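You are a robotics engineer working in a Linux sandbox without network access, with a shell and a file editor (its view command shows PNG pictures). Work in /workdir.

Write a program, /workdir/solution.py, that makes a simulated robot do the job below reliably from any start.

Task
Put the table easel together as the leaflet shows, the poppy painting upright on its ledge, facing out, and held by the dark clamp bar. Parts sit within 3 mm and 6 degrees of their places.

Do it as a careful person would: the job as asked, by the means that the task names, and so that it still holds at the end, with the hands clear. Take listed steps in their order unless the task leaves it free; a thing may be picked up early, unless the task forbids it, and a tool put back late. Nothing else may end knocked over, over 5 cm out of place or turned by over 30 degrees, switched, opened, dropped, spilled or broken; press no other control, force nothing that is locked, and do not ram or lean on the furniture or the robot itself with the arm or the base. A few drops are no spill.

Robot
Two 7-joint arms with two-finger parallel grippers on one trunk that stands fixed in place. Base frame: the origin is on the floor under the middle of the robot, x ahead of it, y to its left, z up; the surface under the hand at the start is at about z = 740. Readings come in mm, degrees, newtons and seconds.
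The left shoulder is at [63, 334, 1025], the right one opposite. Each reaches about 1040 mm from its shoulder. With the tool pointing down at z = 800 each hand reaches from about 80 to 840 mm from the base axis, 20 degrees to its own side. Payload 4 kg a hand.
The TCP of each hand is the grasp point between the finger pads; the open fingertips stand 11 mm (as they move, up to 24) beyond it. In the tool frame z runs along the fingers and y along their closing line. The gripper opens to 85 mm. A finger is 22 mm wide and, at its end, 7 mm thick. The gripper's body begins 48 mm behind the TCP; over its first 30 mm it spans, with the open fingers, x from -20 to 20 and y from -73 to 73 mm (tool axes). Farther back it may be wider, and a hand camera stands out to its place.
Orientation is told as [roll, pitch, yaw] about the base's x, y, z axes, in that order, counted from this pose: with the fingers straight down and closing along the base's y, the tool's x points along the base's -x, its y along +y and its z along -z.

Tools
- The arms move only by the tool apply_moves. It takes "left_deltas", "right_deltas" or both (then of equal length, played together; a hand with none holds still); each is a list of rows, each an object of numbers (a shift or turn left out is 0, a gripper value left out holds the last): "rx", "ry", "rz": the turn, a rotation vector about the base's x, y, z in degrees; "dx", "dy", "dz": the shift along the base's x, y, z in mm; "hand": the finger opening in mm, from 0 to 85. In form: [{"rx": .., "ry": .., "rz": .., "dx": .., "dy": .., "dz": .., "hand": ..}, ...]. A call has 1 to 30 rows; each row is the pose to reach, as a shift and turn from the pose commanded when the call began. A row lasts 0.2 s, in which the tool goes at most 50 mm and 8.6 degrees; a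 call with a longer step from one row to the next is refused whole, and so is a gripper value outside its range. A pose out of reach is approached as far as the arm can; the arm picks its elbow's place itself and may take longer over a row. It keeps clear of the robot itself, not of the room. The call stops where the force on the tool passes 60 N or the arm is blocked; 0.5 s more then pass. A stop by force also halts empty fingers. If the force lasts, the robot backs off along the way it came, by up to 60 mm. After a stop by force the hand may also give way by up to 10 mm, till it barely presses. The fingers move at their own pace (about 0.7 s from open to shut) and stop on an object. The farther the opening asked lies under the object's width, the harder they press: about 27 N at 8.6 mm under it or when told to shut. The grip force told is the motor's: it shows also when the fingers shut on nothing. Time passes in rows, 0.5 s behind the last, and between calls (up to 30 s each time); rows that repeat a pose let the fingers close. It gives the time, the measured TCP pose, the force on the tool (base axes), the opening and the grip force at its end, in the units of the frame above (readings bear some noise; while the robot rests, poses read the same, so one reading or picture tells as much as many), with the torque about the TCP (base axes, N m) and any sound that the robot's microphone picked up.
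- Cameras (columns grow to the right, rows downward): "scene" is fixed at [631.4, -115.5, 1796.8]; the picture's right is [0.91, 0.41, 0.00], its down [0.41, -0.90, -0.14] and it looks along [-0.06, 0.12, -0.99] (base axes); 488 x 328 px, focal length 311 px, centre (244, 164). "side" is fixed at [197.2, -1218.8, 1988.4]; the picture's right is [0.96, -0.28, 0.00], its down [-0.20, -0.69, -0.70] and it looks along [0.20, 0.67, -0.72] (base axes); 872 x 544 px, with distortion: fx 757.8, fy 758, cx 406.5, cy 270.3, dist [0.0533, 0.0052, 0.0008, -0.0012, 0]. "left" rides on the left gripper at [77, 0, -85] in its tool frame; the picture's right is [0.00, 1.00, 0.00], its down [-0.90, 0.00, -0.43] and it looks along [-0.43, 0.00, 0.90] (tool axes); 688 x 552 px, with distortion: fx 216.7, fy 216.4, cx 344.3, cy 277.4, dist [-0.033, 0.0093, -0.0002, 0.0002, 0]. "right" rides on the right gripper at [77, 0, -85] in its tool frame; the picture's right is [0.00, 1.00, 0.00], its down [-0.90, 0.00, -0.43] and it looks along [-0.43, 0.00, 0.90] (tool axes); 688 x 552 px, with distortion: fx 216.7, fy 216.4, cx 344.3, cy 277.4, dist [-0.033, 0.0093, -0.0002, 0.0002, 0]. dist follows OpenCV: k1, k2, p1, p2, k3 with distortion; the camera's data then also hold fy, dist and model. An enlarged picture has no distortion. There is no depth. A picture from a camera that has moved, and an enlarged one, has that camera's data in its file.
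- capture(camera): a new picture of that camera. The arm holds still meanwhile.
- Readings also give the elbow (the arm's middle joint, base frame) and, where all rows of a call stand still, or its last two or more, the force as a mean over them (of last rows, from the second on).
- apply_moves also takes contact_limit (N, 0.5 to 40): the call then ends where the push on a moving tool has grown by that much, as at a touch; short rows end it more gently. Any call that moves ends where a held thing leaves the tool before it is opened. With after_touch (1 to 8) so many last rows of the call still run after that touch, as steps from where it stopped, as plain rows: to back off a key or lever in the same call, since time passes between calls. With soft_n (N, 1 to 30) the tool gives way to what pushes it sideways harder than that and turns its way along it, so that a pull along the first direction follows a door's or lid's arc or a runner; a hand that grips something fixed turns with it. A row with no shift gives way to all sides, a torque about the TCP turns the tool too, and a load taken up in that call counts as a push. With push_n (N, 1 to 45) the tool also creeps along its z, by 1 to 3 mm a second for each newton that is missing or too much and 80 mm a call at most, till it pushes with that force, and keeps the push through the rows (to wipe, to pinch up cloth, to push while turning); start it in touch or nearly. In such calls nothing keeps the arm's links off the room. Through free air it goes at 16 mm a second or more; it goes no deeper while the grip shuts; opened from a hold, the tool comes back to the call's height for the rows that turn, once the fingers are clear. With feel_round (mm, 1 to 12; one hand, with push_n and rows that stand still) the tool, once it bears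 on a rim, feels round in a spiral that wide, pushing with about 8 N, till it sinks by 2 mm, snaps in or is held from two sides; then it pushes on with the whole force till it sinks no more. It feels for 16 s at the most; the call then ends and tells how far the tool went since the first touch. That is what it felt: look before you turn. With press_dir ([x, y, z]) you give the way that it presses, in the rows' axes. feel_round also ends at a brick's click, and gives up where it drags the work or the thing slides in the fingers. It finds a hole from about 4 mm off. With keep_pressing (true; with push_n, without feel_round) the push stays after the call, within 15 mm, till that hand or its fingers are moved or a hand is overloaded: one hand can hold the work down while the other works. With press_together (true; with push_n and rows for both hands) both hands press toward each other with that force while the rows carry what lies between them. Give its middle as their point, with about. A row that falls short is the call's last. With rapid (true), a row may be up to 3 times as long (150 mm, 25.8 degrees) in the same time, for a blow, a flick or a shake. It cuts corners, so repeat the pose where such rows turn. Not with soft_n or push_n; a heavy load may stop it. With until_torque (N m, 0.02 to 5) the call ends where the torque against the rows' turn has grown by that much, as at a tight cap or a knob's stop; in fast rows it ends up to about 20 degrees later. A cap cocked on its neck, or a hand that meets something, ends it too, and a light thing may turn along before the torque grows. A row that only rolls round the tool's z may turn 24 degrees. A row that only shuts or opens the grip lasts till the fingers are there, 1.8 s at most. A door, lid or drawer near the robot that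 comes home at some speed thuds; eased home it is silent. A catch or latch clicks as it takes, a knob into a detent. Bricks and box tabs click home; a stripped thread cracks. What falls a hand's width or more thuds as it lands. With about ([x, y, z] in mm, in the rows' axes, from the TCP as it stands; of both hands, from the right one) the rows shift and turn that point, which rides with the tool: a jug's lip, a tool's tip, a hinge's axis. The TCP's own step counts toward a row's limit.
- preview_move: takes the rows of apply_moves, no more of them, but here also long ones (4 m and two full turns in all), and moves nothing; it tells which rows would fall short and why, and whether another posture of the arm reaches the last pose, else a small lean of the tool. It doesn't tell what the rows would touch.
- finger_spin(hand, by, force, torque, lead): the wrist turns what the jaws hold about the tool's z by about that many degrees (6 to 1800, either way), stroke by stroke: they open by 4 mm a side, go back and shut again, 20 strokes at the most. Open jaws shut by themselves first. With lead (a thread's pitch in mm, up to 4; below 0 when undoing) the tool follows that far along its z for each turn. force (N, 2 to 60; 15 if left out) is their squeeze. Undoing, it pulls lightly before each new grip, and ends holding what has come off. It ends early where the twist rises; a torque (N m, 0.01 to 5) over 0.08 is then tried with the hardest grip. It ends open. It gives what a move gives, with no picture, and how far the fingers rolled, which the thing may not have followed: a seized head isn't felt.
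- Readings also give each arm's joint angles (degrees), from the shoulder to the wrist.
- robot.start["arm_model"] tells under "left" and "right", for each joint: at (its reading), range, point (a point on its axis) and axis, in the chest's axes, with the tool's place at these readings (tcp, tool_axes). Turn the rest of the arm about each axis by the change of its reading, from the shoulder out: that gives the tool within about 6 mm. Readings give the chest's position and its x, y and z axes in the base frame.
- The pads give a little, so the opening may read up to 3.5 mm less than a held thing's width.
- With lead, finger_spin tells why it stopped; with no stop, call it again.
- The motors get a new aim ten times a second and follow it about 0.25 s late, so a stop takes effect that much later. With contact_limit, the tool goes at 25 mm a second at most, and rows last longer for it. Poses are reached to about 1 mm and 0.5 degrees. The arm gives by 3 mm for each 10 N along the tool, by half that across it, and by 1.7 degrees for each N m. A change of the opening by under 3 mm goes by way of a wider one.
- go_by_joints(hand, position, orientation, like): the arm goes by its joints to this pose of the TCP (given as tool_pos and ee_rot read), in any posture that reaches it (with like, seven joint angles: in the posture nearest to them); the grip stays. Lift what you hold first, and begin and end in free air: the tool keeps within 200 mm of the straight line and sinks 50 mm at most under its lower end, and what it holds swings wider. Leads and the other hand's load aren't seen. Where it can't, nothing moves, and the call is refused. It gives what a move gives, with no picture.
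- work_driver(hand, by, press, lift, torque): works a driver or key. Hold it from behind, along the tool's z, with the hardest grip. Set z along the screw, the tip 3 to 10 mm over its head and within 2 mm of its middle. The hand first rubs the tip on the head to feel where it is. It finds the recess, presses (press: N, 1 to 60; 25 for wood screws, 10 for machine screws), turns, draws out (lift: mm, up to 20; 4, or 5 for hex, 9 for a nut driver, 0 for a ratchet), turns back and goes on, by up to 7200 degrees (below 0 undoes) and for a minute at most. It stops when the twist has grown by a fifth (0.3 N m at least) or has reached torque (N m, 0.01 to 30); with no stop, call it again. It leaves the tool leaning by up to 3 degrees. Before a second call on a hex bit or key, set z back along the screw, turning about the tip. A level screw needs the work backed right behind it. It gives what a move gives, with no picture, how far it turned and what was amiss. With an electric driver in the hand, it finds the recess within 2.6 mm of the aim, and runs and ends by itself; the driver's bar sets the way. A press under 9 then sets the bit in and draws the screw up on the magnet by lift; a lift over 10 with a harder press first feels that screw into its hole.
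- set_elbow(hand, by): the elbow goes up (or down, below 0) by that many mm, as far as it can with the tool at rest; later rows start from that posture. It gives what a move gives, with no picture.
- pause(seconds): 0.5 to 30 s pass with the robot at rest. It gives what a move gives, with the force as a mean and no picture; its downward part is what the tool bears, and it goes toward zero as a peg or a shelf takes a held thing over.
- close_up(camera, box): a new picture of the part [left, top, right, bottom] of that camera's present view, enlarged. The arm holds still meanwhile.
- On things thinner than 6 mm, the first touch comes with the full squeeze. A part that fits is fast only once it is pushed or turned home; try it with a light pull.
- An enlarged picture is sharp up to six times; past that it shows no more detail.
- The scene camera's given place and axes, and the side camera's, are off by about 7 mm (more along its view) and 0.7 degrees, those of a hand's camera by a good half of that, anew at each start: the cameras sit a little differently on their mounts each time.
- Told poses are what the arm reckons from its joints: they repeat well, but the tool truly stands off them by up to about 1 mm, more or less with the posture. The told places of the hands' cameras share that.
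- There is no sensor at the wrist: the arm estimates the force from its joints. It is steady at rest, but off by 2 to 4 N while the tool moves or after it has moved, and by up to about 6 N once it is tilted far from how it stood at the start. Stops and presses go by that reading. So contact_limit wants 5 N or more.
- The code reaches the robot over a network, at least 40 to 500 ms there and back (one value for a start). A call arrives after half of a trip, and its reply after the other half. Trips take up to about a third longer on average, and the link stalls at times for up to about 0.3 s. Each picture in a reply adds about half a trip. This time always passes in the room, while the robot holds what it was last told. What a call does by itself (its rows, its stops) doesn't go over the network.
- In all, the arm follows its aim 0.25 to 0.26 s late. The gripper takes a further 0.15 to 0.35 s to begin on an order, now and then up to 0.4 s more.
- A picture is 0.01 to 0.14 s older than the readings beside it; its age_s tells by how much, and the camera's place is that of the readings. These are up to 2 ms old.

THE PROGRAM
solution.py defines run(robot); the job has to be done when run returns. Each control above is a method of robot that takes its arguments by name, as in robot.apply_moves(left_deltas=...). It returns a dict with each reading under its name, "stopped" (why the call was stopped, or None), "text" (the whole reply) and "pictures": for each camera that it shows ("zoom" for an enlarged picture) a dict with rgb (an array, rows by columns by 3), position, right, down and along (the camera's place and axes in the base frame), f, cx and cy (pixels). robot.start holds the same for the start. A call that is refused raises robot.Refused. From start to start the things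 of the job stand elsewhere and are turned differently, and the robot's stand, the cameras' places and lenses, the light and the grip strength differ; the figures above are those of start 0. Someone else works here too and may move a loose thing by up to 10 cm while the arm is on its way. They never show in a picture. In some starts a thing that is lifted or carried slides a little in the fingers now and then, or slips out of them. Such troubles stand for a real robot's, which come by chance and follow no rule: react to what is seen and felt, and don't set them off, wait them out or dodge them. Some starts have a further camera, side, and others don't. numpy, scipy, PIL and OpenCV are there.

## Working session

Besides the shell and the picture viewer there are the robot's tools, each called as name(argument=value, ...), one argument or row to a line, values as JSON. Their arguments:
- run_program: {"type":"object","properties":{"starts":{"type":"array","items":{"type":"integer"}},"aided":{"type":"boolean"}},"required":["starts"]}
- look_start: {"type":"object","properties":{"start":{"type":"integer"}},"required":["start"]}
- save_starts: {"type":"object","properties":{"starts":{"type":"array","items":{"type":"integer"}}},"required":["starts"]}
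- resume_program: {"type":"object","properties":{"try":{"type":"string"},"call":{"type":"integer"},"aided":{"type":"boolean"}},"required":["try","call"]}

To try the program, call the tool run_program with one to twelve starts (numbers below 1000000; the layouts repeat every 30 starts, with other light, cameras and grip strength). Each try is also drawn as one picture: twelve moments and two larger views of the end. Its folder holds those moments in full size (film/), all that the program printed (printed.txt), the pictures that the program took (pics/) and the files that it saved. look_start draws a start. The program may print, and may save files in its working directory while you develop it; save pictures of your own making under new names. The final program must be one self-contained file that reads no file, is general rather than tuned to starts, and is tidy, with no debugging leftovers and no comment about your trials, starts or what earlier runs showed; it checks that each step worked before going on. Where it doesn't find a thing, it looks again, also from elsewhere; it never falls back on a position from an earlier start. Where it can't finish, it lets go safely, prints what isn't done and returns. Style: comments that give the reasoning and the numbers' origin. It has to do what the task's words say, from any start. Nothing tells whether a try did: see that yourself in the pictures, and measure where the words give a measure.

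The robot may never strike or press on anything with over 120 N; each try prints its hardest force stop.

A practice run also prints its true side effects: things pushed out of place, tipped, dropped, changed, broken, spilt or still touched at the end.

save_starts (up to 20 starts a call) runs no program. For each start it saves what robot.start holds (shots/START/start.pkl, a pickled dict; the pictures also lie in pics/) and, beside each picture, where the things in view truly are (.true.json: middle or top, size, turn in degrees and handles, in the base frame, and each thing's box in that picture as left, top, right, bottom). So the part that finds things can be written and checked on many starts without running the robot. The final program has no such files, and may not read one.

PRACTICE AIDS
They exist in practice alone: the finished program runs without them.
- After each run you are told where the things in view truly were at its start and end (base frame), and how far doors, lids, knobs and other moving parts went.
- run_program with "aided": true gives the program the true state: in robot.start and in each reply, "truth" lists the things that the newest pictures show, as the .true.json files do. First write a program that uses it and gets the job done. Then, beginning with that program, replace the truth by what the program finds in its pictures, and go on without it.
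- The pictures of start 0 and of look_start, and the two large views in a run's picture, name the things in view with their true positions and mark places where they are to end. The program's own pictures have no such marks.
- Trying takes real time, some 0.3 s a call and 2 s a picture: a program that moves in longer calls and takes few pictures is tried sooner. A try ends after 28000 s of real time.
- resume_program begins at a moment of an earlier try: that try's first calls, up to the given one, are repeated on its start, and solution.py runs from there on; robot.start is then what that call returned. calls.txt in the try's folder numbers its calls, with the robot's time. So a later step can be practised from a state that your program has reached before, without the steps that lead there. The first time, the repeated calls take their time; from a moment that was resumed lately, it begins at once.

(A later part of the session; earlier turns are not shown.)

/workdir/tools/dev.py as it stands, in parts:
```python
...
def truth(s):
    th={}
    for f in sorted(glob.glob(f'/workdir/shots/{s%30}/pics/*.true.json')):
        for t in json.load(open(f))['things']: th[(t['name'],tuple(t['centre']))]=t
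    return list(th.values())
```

View /workdir/runs/026_start2/film.png

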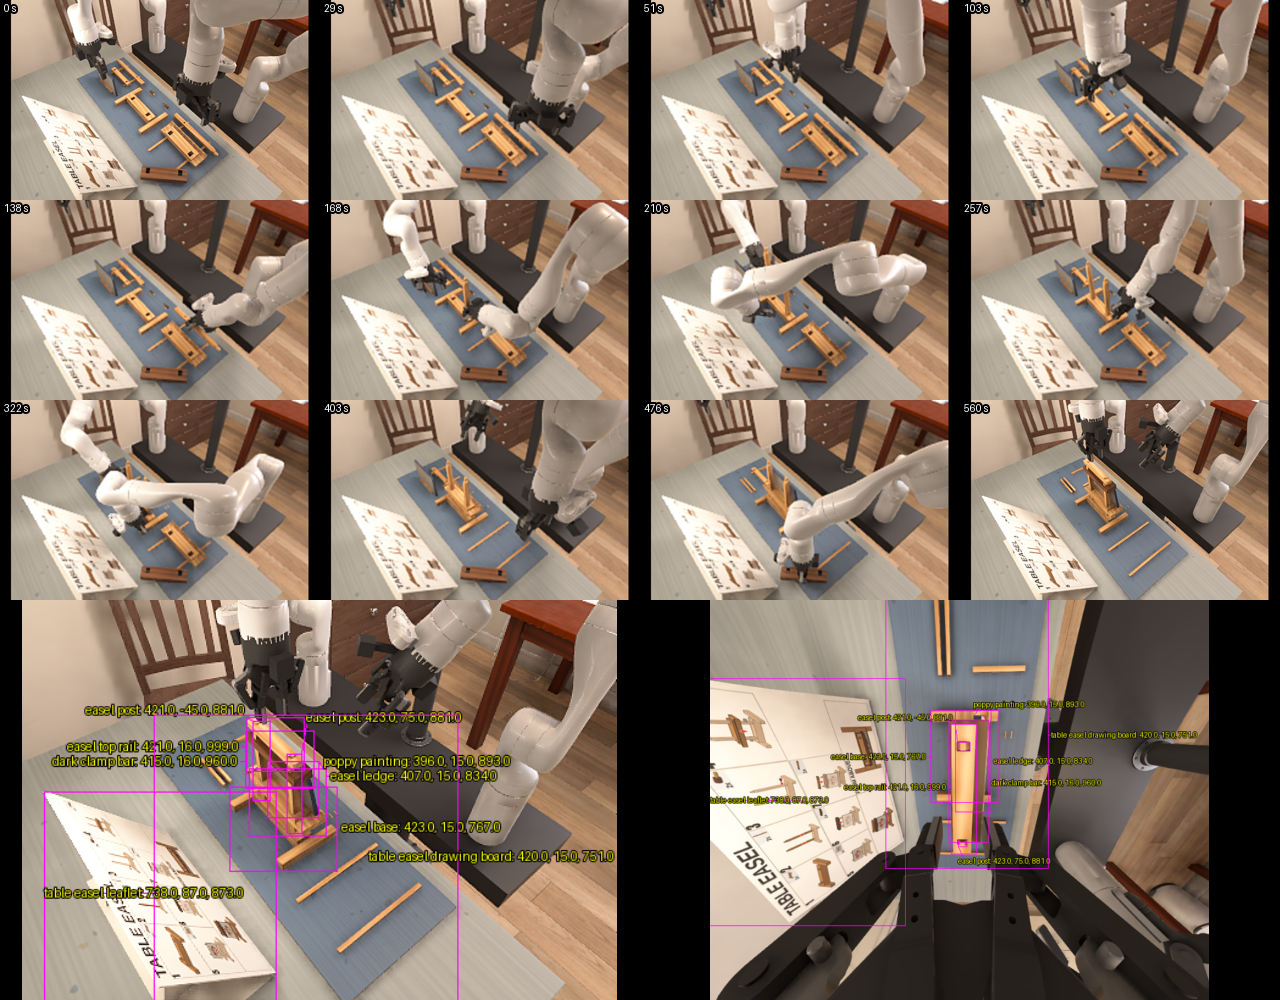

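```bash
cd /workdir && grep -v '^   cand' runs/026_start2/dev.txt | cut -c1-200 | sed -n 178,330p
```

```text
  peck 0 [0. 0. 0.] [ 0.41  4.32 -0.01 -0.33  0.24 -0.14]
   #179 t=330.1 r apply [432.2, -69.8, 833.9] [25.8, -11.0, 82.5] F [1.0, -3.9, 0.7] o 14.0 23.9 J [15, 46, -9, 86, -16, 66, -108] {'contact_limit': 10}
   #180 t=331.3 r apply [431.9, -69.1, 833.9] [25.7, -10.7, 82.6] F [-0.9, -7.9, 1.0] o 14.0 23.7 J [15, 46, -9, 86, -16, 66, -109] {'contact_limit': 5}
   #181 t=332.1 r apply [431.9, -69.3, 833.8] [25.7, -11.0, 82.5] F [-0.2, -3.4, 0.2] o 14.0 24.0 J [15, 46, -9, 86, -16, 66, -108] 
  moved [-0.1   0.05  0.32 -0.38  0.08  0.39] peg [422.98 -51.54 814.75] [  0.07   1.69 178.91] (1.0, 65) err [-1.02 -0.54  0.75]
  moved [-1.03 -0.07 -0.1  -0.72  0.87  0.31] post [423.65 -43.11 881.57] [-1.1   0.59 -1.02] (0.99, 111) err [-0.35 -0.11  0.57]
  moved [-0.4   0.11  0.17 -0.09 -0.05 -0.02] base [422.45  14.9  767.25] [-0.12 -0.23 -0.14] (0.99, 163) err [-0.55 -0.1   0.25]
  rel [ 0.15 -0.15  0.03  0.02 -0.54 -0.06]
   #185 t=334.7 r apply [431.9, -69.4, 833.9] [25.7, -11.0, 82.5] F [-0.3, -1.9, -0.4] o 23.9 0.1 J [15, 46, -9, 86, -16, 66, -108] 
   #186 t=337.0 r apply [456.5, -83.0, 886.7] [25.7, -11.0, 82.5] F [0.8, -1.3, -0.2] o 23.9 0.0 J [13, 43, -8, 79, -15, 76, -109] 
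   #187 t=338.6 l apply [488.7, 115.2, 783.3] [-0.2, -15.0, 179.5] F [0.1, -1.2, -0.9] o 31.6 0.0 J [168, -71, 109, 84, 54, 80, -63] 
   #188 t=340.8 l apply [504.1, 114.8, 841.0] [-0.2, -15.0, 179.5] F [-0.4, 0.8, 0.0] o 31.6 0.1 J [169, -67, 106, 78, 51, 87, -60] 
verify peg [422.12 -52.51 814.22] [  1.83  -3.86 178.35] (0.99, 106) err [0.12 0.49 0.22]
verify base [422.87  15.19 767.22] [-0.01 -0.14 -0.41] (1.0, 322) err [-0.13  0.19  0.22]
verify post [422.4  -44.51 881.64] [-0.62  0.07 -1.61] (0.99, 118) err [-0.6   0.49  0.64]
DONE right peg 190 [ 0.   -0.27 -0.5   3.11  1.07  0.  ]
CHECKPOINT 190 cpu 84
   #192 t=345.3 r apply [440.9, -405.6, 1087.6] [0.2, 0.1, 134.7] F [-1.7, -0.6, 0.8] o 23.9 0.0 J [-16, 10, -6, 86, 1, 82, -35] 
   #193 t=347.3 r apply [440.9, -405.5, 1087.5] [0.2, 0.1, 134.7] F [-1.7, -1.2, 1.5] o 85.3 0.0 J [-16, 10, -6, 86, 1, 82, -35] 
grasp ledge 1 77 5 5 0
   carries 2
   #195 t=352.2 l apply [392.6, 385.3, 833.4] [-0.2, -19.6, -90.2] F [0.0, -0.1, 2.9] o 77.1 0.0 J [107, -51, 109, 120, 39, 48, -109] 
pick ledge [392.53 269.64 770.5 ] [ 0.22  0.22 -0.02] (1.0, 400) err [ 0.53 -0.36  0.5 ]
   #197 t=353.9 l apply [392.7, 380.4, 818.6] [-0.2, -19.6, -90.2] F [0.0, 0.6, 2.2] o 77.1 0.0 J [109, -52, 111, 121, 41, 46, -110] 
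   #198 t=356.7 l apply [392.0, 364.9, 777.0] [-0.2, -19.6, -90.2] F [-0.1, 1.0, 2.4] o 77.1 0.0 J [114, -55, 118, 124, 48, 38, -116] {'contact_limit': 10}
   #199 t=358.5 l apply [392.1, 365.0, 777.2] [-0.2, -19.6, -90.2] F [-0.2, 0.4, 5.6] o 63.1 23.3 J [114, -55, 118, 124, 48, 38, -115] 
   #200 t=360.8 l apply [392.6, 365.8, 821.6] [-0.5, -19.5, -90.1] F [0.2, -0.1, -3.4] o 63.1 23.7 J [111, -51, 111, 122, 41, 45, -113] 
   #202 t=366.4 l apply [407.7, 110.7, 1059.7] [-0.2, -19.9, -90.3] F [0.4, 0.4, -1.1] o 63.1 23.8 J [137, -24, 97, 99, 8, 65, -128] 
   #204 t=373.0 r apply [277.1, -89.3, 1033.6] [32.1, 0.4, -80.1] F [-4.7, -0.9, -0.5] o 85.3 0.1 J [6, -14, -53, 124, 17, 44, 28] 
  moved [ 1.08  0.57 -0.64 -0.14 -0.3   0.68] ledge [ 408.27   15.22 1053.62] [ 0.06 -0.12  0.31] (0.81, 578) err [ 0.27 -0.78  0.62]
  moved [0.43 0.25 0.04 0.07 0.13 0.75] post [424.08  75.28 881.27] [0.07 0.13 0.34] (0.95, 392) err [0.08 0.28 0.27]
  moved [ 0.58 -0.43 -0.03  0.1  -0.14 -0.47] post [422.76 -45.46 881.21] [ 0.1  -0.14 -0.88] (0.98, 366) err [-0.24 -0.46  0.21]
  rel [  0.37   0.33 218.42   0.06  -0.12   0.8 ]
   #208 t=377.6 l apply [409.7, 110.0, 1037.0] [-0.6, -19.7, -91.5] F [0.6, -0.3, 0.9] o 63.1 23.9 J [139, -26, 100, 101, 10, 62, -128] 
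  moved [-0.18  0.14 -0.1   0.08 -0.06 -0.1 ] ledge [ 407.6    14.6  1030.14] [ 0.24  0.2  -1.13] (0.9, 872) err [ 0.6  -0.4   0.14]
  moved [ 0.05  0.07  0.01  0.02  0.01 -0.2 ] post [424.16  75.31 881.28] [0.09 0.15 0.14] (0.97, 317) err [0.16 0.31 0.28]
  moved [ 0.01  0.05 -0.    0.01  0.04  0.01] post [422.86 -45.43 881.2 ] [ 0.11 -0.1  -0.87] (0.99, 288) err [-0.14 -0.43  0.2 ]
  rel [ -0.43  -0.69 194.84   0.25   0.2   -0.63]
   #212 t=380.9 l apply [410.1, 110.8, 1025.8] [-0.5, -20.1, -91.5] F [0.8, 0.4, -0.5] o 63.1 23.7 J [139, -27, 100, 102, 11, 60, -128] 
  peck 0 [0. 0. 0.] [-0.03  0.31 -4.67 -0.16  0.11 -0.21]
   #213 t=382.2 l apply [409.6, 110.9, 1016.1] [-0.4, -20.1, -91.5] F [1.4, 0.3, -1.1] o 63.1 23.8 J [140, -27, 101, 104, 12, 59, -128] {'contact_limit': 10}
   #214 t=384.2 l apply [409.8, 109.8, 1008.5] [-0.5, -19.9, -91.0] F [0.2, 0.8, -1.3] o 63.1 23.6 J [141, -28, 102, 105, 12, 57, -129] 
  peck 0 [0. 0. 0.] [ 0.52 -0.53 -4.3   0.04  0.11  0.25]
   #215 t=390.8 l apply [409.3, 109.8, 860.7] [-0.1, -19.9, -90.7] F [1.4, -0.2, -0.1] o 63.1 23.7 J [154, -38, 121, 119, 26, 32, -135] {'contact_limit': 10}
   #216 t=392.5 l apply [408.9, 109.9, 841.9] [-0.1, -19.8, -90.8] F [0.2, 0.8, 0.7] o 63.1 23.5 J [157, -40, 124, 120, 28, 29, -136] {'contact_limit': 10}
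   #217 t=393.8 l apply [409.4, 109.5, 841.7] [0.3, -20.0, -91.0] F [-0.6, 0.0, 1.1] o 63.1 24.2 J [157, -39, 124, 120, 28, 28, -136] {'contact_limit': 8.0} stopped in row 4 (left hand): the force on 
  moved [-0.2   0.24  0.07  0.1  -0.59  0.  ] ledge [408.4   14.27 835.26] [ 0.04 -1.23 -0.32] (0.96, 675) err [0.4  0.27 0.26]
  moved [-0.11 -0.44  0.01 -0.11  0.22  0.08] post [424.55  75.12 881.3 ] [-0.02  0.37  0.22] (0.97, 288) err [0.55 0.12 0.3 ]
  moved [0.11 0.17 0.01 0.14 0.5  0.48] post [424.08 -45.57 881.21] [ 0.24  0.4  -0.39] (0.99, 280) err [ 1.08 -0.57  0.21]
  rel [ 0.29 -0.71  0.34  0.03 -1.23 -0.08]
   #221 t=396.7 l apply [409.4, 109.6, 840.6] [0.3, -20.0, -91.0] F [-0.2, 0.2, 2.1] o 73.6 0.1 J [157, -40, 125, 120, 29, 28, -136] 
   #222 t=399.0 l apply [409.4, 129.7, 897.4] [0.3, -20.0, -91.0] F [0.6, 0.0, -0.2] o 73.6 0.0 J [146, -35, 114, 118, 22, 38, -131] 
verify ledge [407.11  14.21 834.48] [ 0.05 -2.69 -0.65] (0.95, 690) err [ 0.11 -0.79  0.48]
verify base [423.17  14.67 767.25] [ 0.05  0.01 -0.61] (0.99, 437) err [ 0.17 -0.33  0.25]
verify post [423.14  74.73 881.32] [-0.12 -0.06  0.18] (0.98, 191) err [ 0.14 -0.27  0.32]
verify post [424.22 -45.92 881.14] [ 0.12 -0.48 -0.08] (1.0, 154) err [ 2.22 -0.92  0.14]
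DONE ledge 224 [-0.71 -0.37 -0.01  0.02 -2.7  -1.37]
CHECKPOINT 224 cpu 89
   #226 t=403.4 l apply [436.1, 403.3, 1087.2] [-0.1, -0.1, -89.9] F [-0.1, -1.0, 0.9] o 73.6 0.1 J [111, -23, 99, 89, 23, 86, -102] 
   #227 t=405.0 l apply [436.1, 403.3, 1087.2] [-0.1, -0.1, -89.9] F [0.1, -0.9, 1.1] o 85.3 0.1 J [111, -23, 99, 89, 23, 86, -102] 
grasp painting 4 24 5 5 0
   carries 2
   #229 t=412.5 r apply [464.9, -225.2, 932.7] [-0.2, 0.4, 89.5] F [-0.9, -1.2, 0.7] o 24.4 0.1 J [-5, 24, -27, 101, 13, 57, -118] 
pick painting [ 464.44 -224.69  808.83] [-0.2  -0.01  0.03] (0.87, 152) err [-0.56  0.31  0.83]
   #231 t=414.1 r apply [464.4, -224.8, 918.0] [-0.2, 0.4, 89.5] F [-2.0, -1.3, 1.1] o 24.4 0.1 J [-4, 25, -26, 102, 14, 55, -118] 
   #232 t=416.8 r apply [464.8, -225.2, 872.7] [-0.2, 0.4, 89.5] F [-1.8, -1.2, 2.1] o 24.4 0.0 J [-2, 29, -24, 106, 16, 47, -120] {'contact_limit': 10}
   #233 t=418.4 r apply [464.7, -225.2, 872.6] [-0.2, 0.4, 89.6] F [-1.6, -1.8, 1.8] o 9.9 23.8 J [-2, 29, -24, 106, 16, 47, -120] 
   #234 t=420.6 r apply [464.0, -225.2, 918.2] [-0.2, 0.4, 89.5] F [-2.0, -1.7, -2.0] o 9.9 23.6 J [-4, 25, -27, 102, 14, 55, -119] 
   #236 t=427.3 r apply [407.3, 14.1, 1002.2] [9.0, 0.3, 89.0] F [-0.7, -2.1, 0.9] o 9.9 23.6 J [24, 35, -31, 71, 10, 83, -143] 
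   #238 t=432.4 l apply [384.6, 188.6, 910.5] [17.1, 0.0, 155.0] F [0.1, 0.2, -0.4] o 85.3 0.1 J [136, -59, 84, 115, 47, 69, -43] 
  moved [-1.12  0.41 -0.13 -0.17  0.44  0.2 ] painting [396.59  14.76 938.83] [-0.41  9.44 -0.83] (1.0, 197) err [-0.41 -0.24 -0.17]
  moved [ 0.16  0.11 -0.02 -0.2  -1.85  0.07] ledge [407.39  15.   834.7 ] [-0.19 -1.85 -0.54] (0.97, 694) err [ 0.39 -0.    0.7 ]
  rel [-0.23 -0.78 44.8  -0.26  2.29 -0.27]
   #242 t=435.6 r apply [402.8, 14.3, 978.3] [6.8, 0.3, 89.0] F [0.2, -1.6, -0.3] o 9.9 23.8 J [24, 34, -30, 77, 11, 77, -145] 
  moved [ 1.06  1.07  0.41  0.55 -0.41 -0.22] painting [395.16  15.19 914.83] [ 0.14  6.83 -1.02] (1.0, 220) err [0.16 0.19 0.83]
  moved [-0.02 -0.03 -0.04 -0.07 -0.43  0.01] ledge [407.27  14.98 834.54] [-0.26 -2.28 -0.53] (0.94, 529) err [ 0.27 -0.02  0.54]
  rel [ 1.18  0.23 20.73  0.33  0.11 -0.5 ]
   #246 t=438.5 r apply [401.2, 14.3, 967.2] [6.4, 0.6, 89.5] F [-0.8, -0.4, -0.8] o 9.9 23.7 J [24, 34, -31, 78, 13, 75, -146] 
  peck 0 [0. 0. 0.] [ 0.42 -0.55 -4.48  0.03 -0.29  0.01]
   #247 t=439.9 r apply [401.3, 14.6, 957.6] [6.5, 0.5, 89.5] F [-1.4, -0.9, 3.6] o 9.9 23.9 J [24, 35, -31, 79, 13, 74, -146] {'contact_limit': 10}
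   #248 t=441.1 r apply [401.3, 14.7, 957.1] [6.7, 0.5, 89.5] F [-0.7, -1.9, 7.5] o 9.9 24.5 J [24, 35, -31, 79, 13, 74, -146] {'contact_limit': 5}
   #249 t=442.0 r apply [401.4, 14.7, 957.3] [6.7, 0.5, 89.5] F [-0.2, -2.1, 2.2] o 9.9 24.3 J [24, 35, -31, 79, 13, 74, -146] 
  moved [ 0.18 -0.07  0.44 -0.04 -0.03 -0.01] painting [394.01  15.27 894.26] [-0.13  6.7  -0.54] (1.0, 230) err [0.01 0.27 1.26]
  moved [-0.38  0.53 -0.06 -0.01 -0.53  0.05] ledge [406.77  15.5  834.34] [-0.27 -2.81 -0.48] (0.92, 573) err [-0.23  0.5   0.34]
  rel [ 0.66 -0.51  0.54  0.1   0.51 -0.05]
   #253 t=444.6 r apply [401.4, 14.7, 957.5] [6.6, 0.5, 89.5] F [-1.0, -1.5, 0.1] o 19.2 0.0 J [24, 35, -31, 79, 13, 74, -146] 
   #254 t=446.8 r apply [407.9, 14.5, 1017.2] [6.6, 0.5, 89.5] F [-0.3, -1.5, 0.6] o 19.6 0.1 J [24, 33, -31, 71, 11, 84, -144] 
verify painting [394.97  15.09 894.16] [-0.06  7.65 -0.58] (0.96, 242) err [-0.03  0.09  1.16]
verify base [423.21  15.09 767.24] [-0.04 -0.01 -0.53] (0.93, 521) err [0.21 0.09 0.24]
verify ledge [406.86  15.28 834.35] [-0.21 -2.74 -0.45] (0.93, 443) err [-0.14  0.28  0.35]
DONE painting 256 [ 0.53 -0.38  0.52  0.11  1.39 -0.13]
CHECKPOINT 256 cpu 92
   #258 t=451.6 r apply [441.4, -406.0, 1088.2] [0.3, 0.3, 89.6] F [-1.6, -0.1, -0.4] o 19.6 0.1 J [-27, 12, -21, 86, 4, 83, -83] 
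   #259 t=453.6 r apply [441.4, -405.9, 1088.4] [0.2, 0.4, 89.6] F [-1.1, 0.4, -0.8] o 85.3 0.1 J [-27, 11, -21, 86, 4, 83, -83] 
grasp clamp bar 12 58 5 5 0
   carries 2
posture change left (np.float64(0.18357126609740834), array([-62.66,  27.72, -80.86,  86.32,  27.34,  89.02,  27.45]))
   #261 t=458.2 l apply [435.6, 403.5, 1087.7] [0.1, 0.0, -135.0] F [-0.6, 0.1, -0.5] o 85.3 0.2 J [110, -33, 85, 89, 33, 92, -69] 
   #262 t=466.6 l go_by [435.7, 403.5, 1088.1] [0.0, 0.0, 135.0] F [-0.9, 0.9, 0.2] o 85.3 0.2 J [-62, 25, -77, 86, 25, 87, 29] 
   #264 t=469.8 l apply [536.3, 316.4, 840.3] [-3.4, -3.4, 135.6] F [1.3, -0.6, 1.8] o 58.4 0.1 J [-26, 48, -53, 95, 48, 62, 0] 
pick clamp bar [536.21 323.38 763.69] [   2.66    5.44 -134.5 ] (1.0, 268) err [0.21 0.38 0.69]
   #266 t=471.7 l apply [536.0, 317.8, 824.9] [-3.4, -3.4, 135.6] F [0.0, -1.0, 1.0] o 58.4 0.1 J [-25, 49, -52, 96, 49, 60, 0] 
   #267 t=474.3 l apply [535.8, 321.3, 779.9] [-3.4, -3.4, 135.6] F [0.7, -0.2, 2.7] o 58.4 0.0 J [-24, 53, -49, 98, 54, 55, -3] {'contact_limit': 10}
   #268 t=476.1 l apply [536.3, 321.9, 780.6] [-3.5, -3.0, 135.6] F [0.3, 0.2, 2.6] o 44.0 24.2 J [-25, 53, -49, 98, 54, 55, -3] 
   #269 t=478.4 l apply [536.2, 322.2, 825.7] [-3.5, -3.0, 135.6] F [0.5, 1.2, -1.1] o 44.0 23.5 J [-27, 50, -52, 96, 50, 60, 0] 
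   #271 t=485.4 l apply [452.0, 104.5, 1070.9] [-1.0, 1.3, -129.5] F [-0.5, 1.8, -0.4] o 44.0 23.8 J [5, 25, -41, 76, 17, 85, -95] 
   #272 t=488.4 l apply [417.5, 14.6, 1064.1] [0.0, 0.2, -90.7] F [0.8, 0.9, 1.6] o 44.0 23.9 J [21, 26, -33, 73, 14, 84, -142] 
   #274 t=494.2 r apply [293.0, -95.2, 1072.4] [-0.1, 35.0, -140.3] F [-2.8, -2.8, -1.6] o 85.3 0.0 J [-1, -25, -29, 126, -27, 42, 25] 
  moved [-0.59 -0.22 -0.34 -0.47 -0.08  0.1 ] clamp bar [ 416.9    14.49 1047.42] [-0.27 -0.09 -0.6 ] (0.99, 412) err [-0.1  -0.51  0.42]
  moved [-0.32  0.21 -0.   -0.17 -0.56  0.36] post [422.2   75.66 881.22] [-0.17 -0.56 -0.17] (0.96, 84) err [-0.8   0.66  0.22]
  moved [-0.22 -0.24 -0.01  0.09 -0.65  0.24] post [420.96 -45.38 881.22] [ 0.1  -0.65 -0.29] (0.98, 81) err [-0.04 -0.38  0.22]
  rel [ 2.11 -0.8  84.71 -0.27 -0.08  0.05]
   #278 t=497.5 l apply [414.8, 15.2, 1041.2] [0.0, 0.2, -90.7] F [-1.0, 0.1, 0.4] o 44.0 23.5 J [21, 26, -32, 76, 14, 80, -142] 
  moved [ 0.18  0.15 -0.17 -0.02  0.01 -0.01] clamp bar [ 414.38   15.24 1024.15] [-0.29 -0.07 -0.6 ] (1.0, 440) err [-0.62 -0.76  1.15]
  moved [-0.04  0.11 -0.   -0.05  0.09  0.01] post [422.37  75.89 881.22] [-0.22 -0.46 -0.16] (1.0, 12) err [-0.63  0.89  0.22]
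  moved [ 0.02 -0.02  0.    0.01  0.03  0.05] post [421.05 -45.43 881.22] [ 0.11 -0.62 -0.25] (1.0, 29) err [ 0.05 -0.43  0.22]
  rel [-0.62 -0.16 61.44 -0.29 -0.07  0.12]
   #282 t=500.7 l apply [415.0, 15.2, 1030.1] [-0.1, 0.9, -90.7] F [0.1, 0.6, 0.9] o 44.0 23.7 J [22, 27, -32, 77, 15, 79, -143] 
  peck 0 [0. 0. 0.] [ 0.06  0.08 -4.67  0.41  0.02  0.19]
   #283 t=501.9 l apply [415.0, 15.3, 1020.9] [-0.1, 0.9, -90.7] F [-1.2, 2.2, 0.9] o 44.0 24.0 J [21, 28, -33, 79, 16, 78, -144] {'contact_limit': 10}
   #284 t=504.0 l apply [415.3, 15.2, 1012.5] [0.0, 0.2, -91.2] F [-0.3, 1.9, -0.8] o 44.0 24.0 J [20, 28, -33, 80, 15, 76, -143] 
  peck 0 [0. 0. 0.] [ 0.23 -0.25 -4.26 -0.29 -0.07 -0.34]
   #285 t=506.2 l apply [415.4, 15.0, 979.2] [0.0, 0.3, -91.2] F [-0.8, -0.1, -0.3] o 44.0 23.5 J [21, 29, -32, 84, 16, 70, -144] {'contact_limit': 10}
   #286 t=507.7 l apply [415.4, 14.9, 977.9] [0.0, 0.6, -91.2] F [-0.3, 0.7, 1.4] o 44.0 23.7 J [21, 29, -32, 84, 16, 70, -144] {'contact_limit': 8.0} stopped in row 4 (left hand): the force on the to
  moved [-0.05  0.09 -0.38 -0.33  0.34  0.05] clamp bar [414.98  15.19 960.5 ] [-0.22  0.26 -1.06] (1.0, 316) err [-0.02 -0.81  0.5 ]
  moved [ 0.1  -0.5   0.02  0.13  0.05 -0.26] post [422.59  75.11 881.24] [-0.1  -0.41 -0.43] (0.95, 37) err [-0.41 -0.89  0.24]
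  moved [-0.09 -0.16 -0.   -0.08 -0.08  0.13] post [420.79 -45.43 881.22] [ 0.04 -0.7  -0.12] (0.96, 76) err [-0.21 -0.43  0.22]
  rel [-0.02  0.17 -2.26 -0.22  0.26 -0.03]
   #290 t=510.5 l apply [415.4, 14.9, 978.0] [0.0, 0.6, -91.2] F [0.2, 0.1, 0.3] o 54.5 0.0 J [21, 29, -32, 84, 16, 70, -144] 
   #291 t=512.7 l apply [415.8, 13.8, 1037.6] [0.0, 0.6, -91.2] F [-0.3, 0.5, -0.6] o 54.5 0.0 J [22, 27, -32, 76, 14, 80, -142] 
verify clamp bar [414.49  15.35 960.52] [-0.11  0.92 -0.77] (0.99, 403) err [-0.51 -0.65  0.52]
verify base [423.1   14.92 767.22] [ 0.01  0.   -0.69] (0.9, 301) err [ 0.1  -0.08  0.22]
verify post [422.19  75.2  881.24] [-0.1  -0.57 -0.53] (0.91, 43) err [-0.81 -0.8   0.24]
verify post [420.75 -45.51 881.24] [ 0.04 -0.73 -0.14] (0.95, 84) err [-0.25 -0.51  0.24]
DONE clamp bar 293 [-0.27  0.36 -2.31 -0.12  0.92  0.01]
CHECKPOINT 293 cpu 96
   #295 t=517.5 l apply [436.3, 403.2, 1087.8] [0.2, 0.1, -90.1] F [0.6, -1.3, 1.9] o 54.5 0.2 J [-27, 10, -20, 87, 3, 82, -82] 
   #296 t=519.3 l apply [436.3, 403.1, 1087.8] [0.3, 0.1, -90.1] F [1.1, -1.1, 2.0] o 85.3 0.0 J [-27, 10, -20, 87, 3, 82, -82] 
grasp top rail 24 38 5 5 0
   carries 2
   #298 t=525.7 r apply [376.7, -236.0, 843.6] [-2.0, -0.1, 89.9] F [-0.9, -0.3, 1.0] o 37.9 0.0 J [-3, 23, -25, 125, 20, 32, -127] 
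pick top rail [ 379.67 -234.57  763.74] [-0.19 -1.88  0.02] (1.0, 208) err [-0.33  0.43  0.74]
   #300 t=527.5 r apply [377.8, -235.3, 828.1] [-1.8, 0.3, 89.9] F [-1.5, -1.5, 1.9] o 37.9 0.0 J [-1, 25, -23, 126, 22, 30, -129] 
   #301 t=530.3 r apply [379.5, -235.2, 783.4] [-1.8, 0.2, 89.9] F [-1.2, -0.9, 0.8] o 37.9 0.0 J [3, 32, -17, 128, 28, 21, -135] {'contact_limit': 10}
   #302 t=531.9 r apply [379.6, -235.2, 783.5] [-1.8, 0.2, 89.9] F [-1.0, -1.9, 0.2] o 23.9 23.7 J [3, 32, -17, 128, 28, 21, -135] 
   #303 t=534.1 r apply [379.9, -235.5, 828.3] [-1.8, 0.2, 89.9] F [0.2, -1.0, -0.1] o 23.9 24.0 J [-1, 26, -23, 126, 22, 30, -129] 
   #305 t=539.8 r apply [423.3, 14.0, 1066.6] [-0.2, -0.1, 89.2] F [-2.0, -0.6, 0.9] o 23.9 24.3 J [22, 30, -38, 67, 18, 87, -148] 
   #307 t=545.4 l apply [292.8, 124.7, 1072.4] [-0.1, 35.2, 139.8] F [0.7, 1.0, 0.6] o 85.3 0.0 J [-2, -27, -22, 128, -29, 45, 33] 
  moved [-0.3   0.85 -0.35  0.19  0.86 -0.02] top rail [ 423.17   14.76 1046.94] [ 0.28  0.66 -0.82] (0.99, 363) err [-0.83  0.76  0.94]
  moved [-0.32  0.89 -0.01 -0.17 -0.62 -0.12] post [422.11  76.19 881.22] [-0.17 -0.62 -0.82] (0.96, 74) err [-0.89  0.19  0.22]
  moved [-0.61 -0.08 -0.01 -0.03 -0.56 -0.33] post [420.51 -45.08 881.22] [-0.03 -0.56 -1.02] (0.99, 66) err [-0.49 -0.08  0.22]
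  rel [ 2.92 -0.97 47.73  0.28  0.66 -0.13]
   #311 t=548.6 r apply [420.7, 14.1, 1043.2] [-0.6, 0.2, 89.2] F [-0.8, -1.7, -0.3] o 23.9 24.2 J [22, 30, -37, 71, 19, 83, -149] 
```

```bash
cd /workdir && grep -v '^   cand' runs/026_start3/dev.txt | cut -c1-200 | sed -n '52,200p' | grep -v moved | grep -v verify | tail -75
```

```text
   #113 t=260.1 r apply [474.6, -157.2, 851.5] [0.7, -45.8, 89.2] F [-0.4, 1.0, 4.8] o 20.0 38.7 J [-21, 42, -21, 111, -48, 43, -45] {'contact_limit': 10}
   #114 t=261.6 r apply [474.5, -157.2, 851.6] [0.7, -45.8, 89.2] F [0.5, 1.2, 2.0] o 20.0 38.8 J [-21, 42, -21, 111, -48, 43, -45] {'contact_limit': 6.0} stopped in row 4 (right hand): the force on t
  rel [-0.42 -1.03  0.6  -0.12  0.71 -0.32]
   #118 t=264.9 r apply [474.5, -157.2, 851.6] [0.8, -45.8, 89.1] F [0.7, 1.3, 0.8] o 29.5 0.0 J [-21, 42, -21, 111, -48, 43, -45] 
   #119 t=267.3 r apply [474.8, -200.8, 893.6] [0.7, -45.8, 89.1] F [0.3, 1.0, -1.1] o 29.5 0.0 J [-25, 37, -18, 108, -43, 53, -48] 
DONE right post 121 [-0.17 -0.5   0.64 -0.16 -0.06  0.34]
CHECKPOINT 121 cpu 93
   #123 t=272.5 r apply [439.1, -405.5, 1088.1] [0.1, -0.1, 135.0] F [-0.3, 1.2, 0.6] o 29.5 0.0 J [-21, 10, -12, 86, 2, 82, -36] 
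   #124 t=274.6 r apply [439.2, -405.5, 1087.9] [0.1, -0.1, 135.0] F [-0.6, 0.9, 0.5] o 85.3 0.1 J [-21, 11, -12, 86, 2, 82, -36] 
grasp left peg 2 28 1.9050810938722087 1.497793687012356 0
   carries 2
posture change left (np.float64(0.27198888335204385), array([ -62.12,   37.3 ,  -93.52,   85.67, -142.58,  -95.58,   61.95]))
   #126 t=280.4 l apply [440.0, 404.9, 1087.6] [-0.2, 0.1, 134.9] F [0.0, 0.3, -0.3] o 84.8 0.1 J [21, 11, 41, 88, 172, -82, -114] 
posture change left (np.float64(0.3), array([-48.65,  15.93, -49.57,  85.9 ,  12.13,  83.75,  88.84]))
Traceback (most recent call last):
  File "solution.py", line 1397, in assemble
    self.put_in(step)
    ~~~~~~~~~~~^^^^^^
  File "solution.py", line 1479, in _dev_put_in
    _put_in(w, step); _checkpoint(w)
    ~~~~~~~^^^^^^^^^
  File "solution.py", line 1354, in put_in
    self.pick(hand, step)
    ~~~~~~~~~^^^^^^^^^^^^
  File "solution.py", line 1212, in pick
    if self.travel(hand, paths, opening) is not None:
       ~~~~~~~~~~~^^^^^^^^^^^^^^^^^^^^^^
  File "solution.py", line 810, in travel
    hand.change_posture(*min(options, key=lambda option: option[0])[1:])
    ~~~~~~~~~~~~~~~~~~~^^^^^^^^^^^^^^^^^^^^^^^^^^^^^^^^^^^^^^^^^^^^^^^^^
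  File "solution.py", line 656, in change_posture
    self.readings.update(self.robot.go_by_joints(hand=self.name, position=goal[:3, 3].tolist(),
                         ~~~~~~~~~~~~~~~~~~~~~~~^^^^^^^^^^^^^^^^^^^^^^^^^^^^^^^^^^^^^^^^^^^^^^^
  File "solution.py", line 1456, in call
    if isinstance(r, str): print('   REFUSED', name, r); raise s.Refused(r)
                                                         ^^^^^^^^^^^^^^^^^^

During handling of the above exception, another exception occurred:

Traceback (most recent call last):
  File "solution.py", line 1489, in run
    try: _run(rec)
         ~~~~^^^^^
  File "solution.py", line 1406, in run
    Work(robot).assemble()
    ~~~~~~~~~~~~~~~~~~~~^^
  File "solution.py", line 1400, in assemble
    self.recover(step)
    ~~~~~~~~~~~~^^^^^^
  File "solution.py", line 1388, in recover
    self.find_missing(self.focus)
    ~~~~~~~~~~~~~~~~~^^^^^^^^^^^^
  File "solution.py", line 970, in find_missing
    looks = [self.look_down(spot, half) for spot in stretch]
             ~~~~~~~~~~~~~~^^^^^^^^^^^^
  File "solution.py", line 917, in look_down
    self.face(hand, middle[:3, 3], [(azimuth, 78), (azimuth, 86)], 400, [90, -90])
    ~~~~~~~~~^^^^^^^^^^^^^^^^^^^^^^^^^^^^^^^^^^^^^^^^^^^^^^^^^^^^^^^^^^^^^^^^^^^^^
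  File "solution.py", line 837, in face
    return self.travel(hand, goals) is not None
           ~~~~~~~~~~~^^^^^^^^^^^^^
  File "solution.py", line 810, in travel
    hand.change_posture(*min(options, key=lambda option: option[0])[1:])
    ~~~~~~~~~~~~~~~~~~~^^^^^^^^^^^^^^^^^^^^^^^^^^^^^^^^^^^^^^^^^^^^^^^^^
  File "solution.py", line 656, in change_posture
    self.readings.update(self.robot.go_by_joints(hand=self.name, position=goal[:3, 3].tolist(),
                         ~~~~~~~~~~~~~~~~~~~~~~~^^^^^^^^^^^^^^^^^^^^^^^^^^^^^^^^^^^^^^^^^^^^^^^
  File "solution.py", line 1456, in call
    if isinstance(r, str): print('   REFUSED', name, r); raise s.Refused(r)
                                                         ^^^^^^^^^^^^^^^^^^
cpu 95 real 418
```

```bash
cd /workdir && cat > /tmp/t.py <<'E'
exec(open('/workdir/tools/dev.py').read())
for s in range(30):
    t=truth(s)
    b=[x for x in t if x['name'].endswith('base')][0]; E=np.array(b['centre'])
    out=f"{s:2d} base {E[:2]} "
    for x in t:
        n=x['name'].split()[-1]
        if n in('ledge','painting','bar','rail','leaflet'):
            out+=f"| {n} {(np.array(x['centre'])-E*(1,1,0)).astype(int).tolist()} {x.get('turn')} "
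    print(out)
print(truth(8))
import pickle
st=pickle.load(open('/workdir/shots/0/start.pkl','rb'))
print(st['arm_model']['right'])
E
python3 /tmp/t.py
```

```text
 0 base [575. -35.] | ledge [-33, 255, 770] None | painting [40, -240, 808] None | bar [99, 334, 762] None | rail [-45, -250, 763] None | leaflet [315, -78, 873] None 
 1 base [525.  15.] | ledge [-33, 255, 770] None | painting [40, -240, 808] None | bar [98, 269, 763] None | rail [140, -90, 755] None | leaflet [306, -85, 873] None 
 2 base [425.  15.] | ledge [-33, 255, 770] None | painting [40, -240, 808] None | bar [111, 308, 763] None | rail [-45, -250, 763] None | leaflet [313, 72, 873] None 
 3 base [475. -85.] | ledge [-33, 255, 770] None | painting [40, -240, 808] None | bar [57, 255, 763] None | rail [-11, -214, 755] None | leaflet [274, -66, 873] None 
 4 base [575. -35.] | ledge [-33, 255, 770] None | painting [40, -240, 808] None | bar [136, 313, 760] None | rail [-159, -223, 754] None | leaflet [299, 21, 873] None 
 5 base [525. -35.] | ledge [-33, 255, 770] None | painting [40, -240, 808] None | bar [89, 251, 763] None | rail [-162, -281, 752] None | leaflet [285, -58, 873] None 
 6 base [425. -85.] | ledge [-33, 255, 770] None | painting [40, -240, 808] None | bar [82, 312, 763] None | rail [104, -289, 755] None | leaflet [281, 38, 873] None 
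 7 base [525. 115.] | ledge [-33, 255, 770] None | painting [40, -240, 808] None | bar [105, 279, 760] None | rail [-18, -254, 760] None 
 8 base [575.  65.] | ledge [-49, 306, 769] None | painting [40, -240, 808] None | bar [89, 330, 763] None | rail [-58, -332, 761] None 
 9 base [525. 115.] | ledge [-33, 255, 770] None | painting [40, -240, 808] None | bar [132, 271, 759] None | rail [-177, -207, 747] None 
10 base [475. -35.] | ledge [-30, 354, 767] None | painting [40, -240, 808] None | bar [150, 274, 759] None | rail [-45, -250, 763] None | leaflet [280, -23, 873] None 
11 base [425. -35.] | ledge [-33, 255, 770] None | painting [40, -240, 808] None | bar [131, 267, 759] None | rail [-49, -313, 763] None | leaflet [268, -62, 873] None 
12 base [575.  65.] | ledge [-33, 255, 770] None | painting [40, -240, 808] None | bar [110, 290, 763] None | rail [-38, -338, 761] None 
13 base [525. -35.] | ledge [-33, 255, 770] None | painting [40, -240, 808] None | bar [152, 275, 759] None | rail [-45, -250, 763] None | leaflet [307, -71, 873] None 
14 base [525. -35.] | ledge [-6, 283, 770] None | painting [40, -240, 808] None | bar [88, 309, 763] None | rail [-37, -313, 763] None | leaflet [310, -34, 873] None 
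15 base [425. -35.] | ledge [-47, 297, 770] None | painting [40, -240, 808] None | bar [47, 274, 763] None | rail [-45, -250, 763] None | leaflet [263, -115, 873] None 
16 base [425.  65.] | ledge [-33, 255, 770] None | painting [40, -240, 808] None | bar [135, 290, 760] None | rail [87, -248, 755] None | leaflet [318, 8, 873] None 
17 base [575.  15.] | ledge [-33, 255, 770] None | painting [40, -240, 808] None | bar [123, 291, 759] None | rail [-42, -297, 762] None | leaflet [290, -75, 873] None 
18 base [475.  65.] | ledge [-33, 255, 770] None | painting [40, -240, 808] None | bar [88, 306, 763] None | rail [3, -222, 755] None 
19 base [575. -35.] | ledge [-33, 255, 770] None | painting [40, -240, 808] None | bar [121, 207, 759] None | rail [-25, -232, 763] None 
20 base [575.  15.] | ledge [-33, 255, 770] None | painting [40, -240, 808] None | bar [116, 332, 759] None | rail [103, -226, 755] None 
21 base [475.  15.] | ledge [-33, 255, 770] None | painting [40, -240, 808] None | bar [122, 299, 759] None | rail [-28, -220, 761] None | leaflet [314, -18, 873] None 
22 base [475.  15.] | ledge [14, 338, 769] None | painting [40, -240, 808] None | bar [126, 219, 759] None | rail [-45, -250, 763] None | leaflet [295, -64, 873] None 
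23 base [525. 115.] | ledge [-33, 255, 770] None | painting [40, -240, 808] None | bar [113, 335, 763] None | rail [-173, -266, 747] None 
24 base [575. -85.] | ledge [-33, 255, 770] None | painting [40, -240, 808] None | bar [113, 278, 759] None | rail [78, -215, 755] None 
25 base [425.  65.] | ledge [-33, 255, 770] None | painting [40, -240, 808] None | bar [100, 240, 761] None | rail [-11, -288, 759] None | leaflet [310, 43, 873] None 
26 base [575.  65.] | ledge [-25, 289, 770] None | painting [40, -240, 808] None | bar [63, 228, 763] None | rail [121, -289, 755] None 
27 base [575. -35.] | ledge [-33, 255, 770] None | painting [40, -240, 808] None | bar [110, 290, 759] None | rail [-43, -347, 760] None 
28 base [475.  15.] | ledge [-33, 255, 770] None | painting [40, -240, 808] None | bar [57, 255, 763] None | rail [-167, -36, 752] None | leaflet [269, 51, 873] None 
29 base [475.  15.] | ledge [-20, 323, 770] None | painting [40, -240, 808] None | bar [116, 218, 759] None | rail [-45, -250, 763] None 
[{'name': 'easel post', 'centre': [470.0, 319.0, 763.0], 'size': [14.0, 20.0, 258.0], 'yaw': 92.0, 'tilt': 90, 'foot_top_z': [756.0, 770.0], 'box': [389, 306, 420, 370]}, {'name': 'easel peg', 'centre': [465.0, 116.0, 755.0], 'size': [14.0, 14.0, 36.0], 'yaw': -164.0, 'tilt': 90, 'foot_top_z': [748.0, 762.0], 'box': [422, 291, 428, 301]}, {'name': 'easel post', 'centre': [470.0, -189.0, 763.0], 'size': [14.0, 20.0, 258.0], 'yaw': 88.0, 'tilt': 90, 'foot_top_z': [756.0, 770.0], 'box': [435, 223, 458, 262]}, {'name': 'easel peg', 'centre': [465.0, 14.0, 755.0], 'size': [14.0, 14.0, 36.0], 'yaw': -164.0, 'tilt': 90, 'foot_top_z': [748.0, 762.0], 'box': [432, 270, 438, 280]}, {'name': 'easel ledge', 'centre': [526.0, 371.0, 769.0], 'size': [210.0, 63.0, 28.0], 'yaw': -90.0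, 'tilt': 4, 'foot_top_z': [748.0, 791.0], 'box': [354, 319, 401, 374]}, {'name': 'poppy painting', 'centre': [615.0, -175.0, 808.0], 'size': [180.0, 10.0, 120.0], 'yaw': -90.0, 'tilt': 0, 'foot_top_z': [748.0, 868.0], 'box': [394, 215, 412, 252]}, {'name': 'dark clamp bar', 'centre': [664.0, 395.0, 763.0], 'size': [170.0, 44.0, 29.0], 'yaw': 80.0, 'tilt': 2, 'foot_top_z': [746.0, 781.0], 'box': [302, 317, 349, 367]}, {'name': 'easel top rail', 'centre': [517.0, -267.0, 761.0], 'size': [160.0, 24.0, 14.0], 'yaw': -97.0, 'tilt': 5, 'foot_top_z': [747.0, 776.0], 'box': [429, 215, 448, 236]}, {'name': 'easel base', 'centre': [575.0, 65.0, 767.0], 'size': [224.0, 150.0, 38.0], 'yaw': -90.0, 'tilt': 0, 'foot_top_z': [748.0, 786.0], 'box': [358, 250, 428, 307]}, {'name': 'table easel drawing board', 'centre': [570.0, 65.0, 751.0], 'size': [800.0, 300.0, 22.0], 'yaw': -90.0, 'tilt': 0, 'foot_top_z': [740.0, 762.0], 'box': [297, 207, 472, 384]}]
{'at': [-0.44, 33.35, -39.99, 74.89, 20.99, 79.02, 141.34], 'range': [[-175.0, 175.0], [-126.0, 126.0], [-175.0, 175.0], [2.0, 145.0], [-175.0, 175.0], [-117.0, 117.0], [-175.0, 175.0]], 'point': [[60.0, -330.0, -128.4], [60.0, -335.4, 0.0], [175.6, -342.6, 175.7], [287.8, -338.6, 353.7], [444.1, -205.6, 316.6], [525.1, -140.4, 296.6], [525.0, -139.9, 129.1]], 'axis': [[0.0, 0.0, 1.0], [0.0077, 1.0, 0.0], [-0.5498, 0.0042, -0.8353], [-0.5309, 0.7703, 0.3533], [-0.7659, -0.6146, 0.1889], [-0.6256, 0.7802, 0.0017], [-0.0001, -0.0023, 1.0]], 'slides': [False, False, False, False, False, False, False], 'tcp': [525.1, -139.5, -12.9], 'tool_axes': [[-1.0, -0.0012, -0.0001], [-0.0012, 1.0, 0.0023], [0.0001, 0.0023, -1.0]]}
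```

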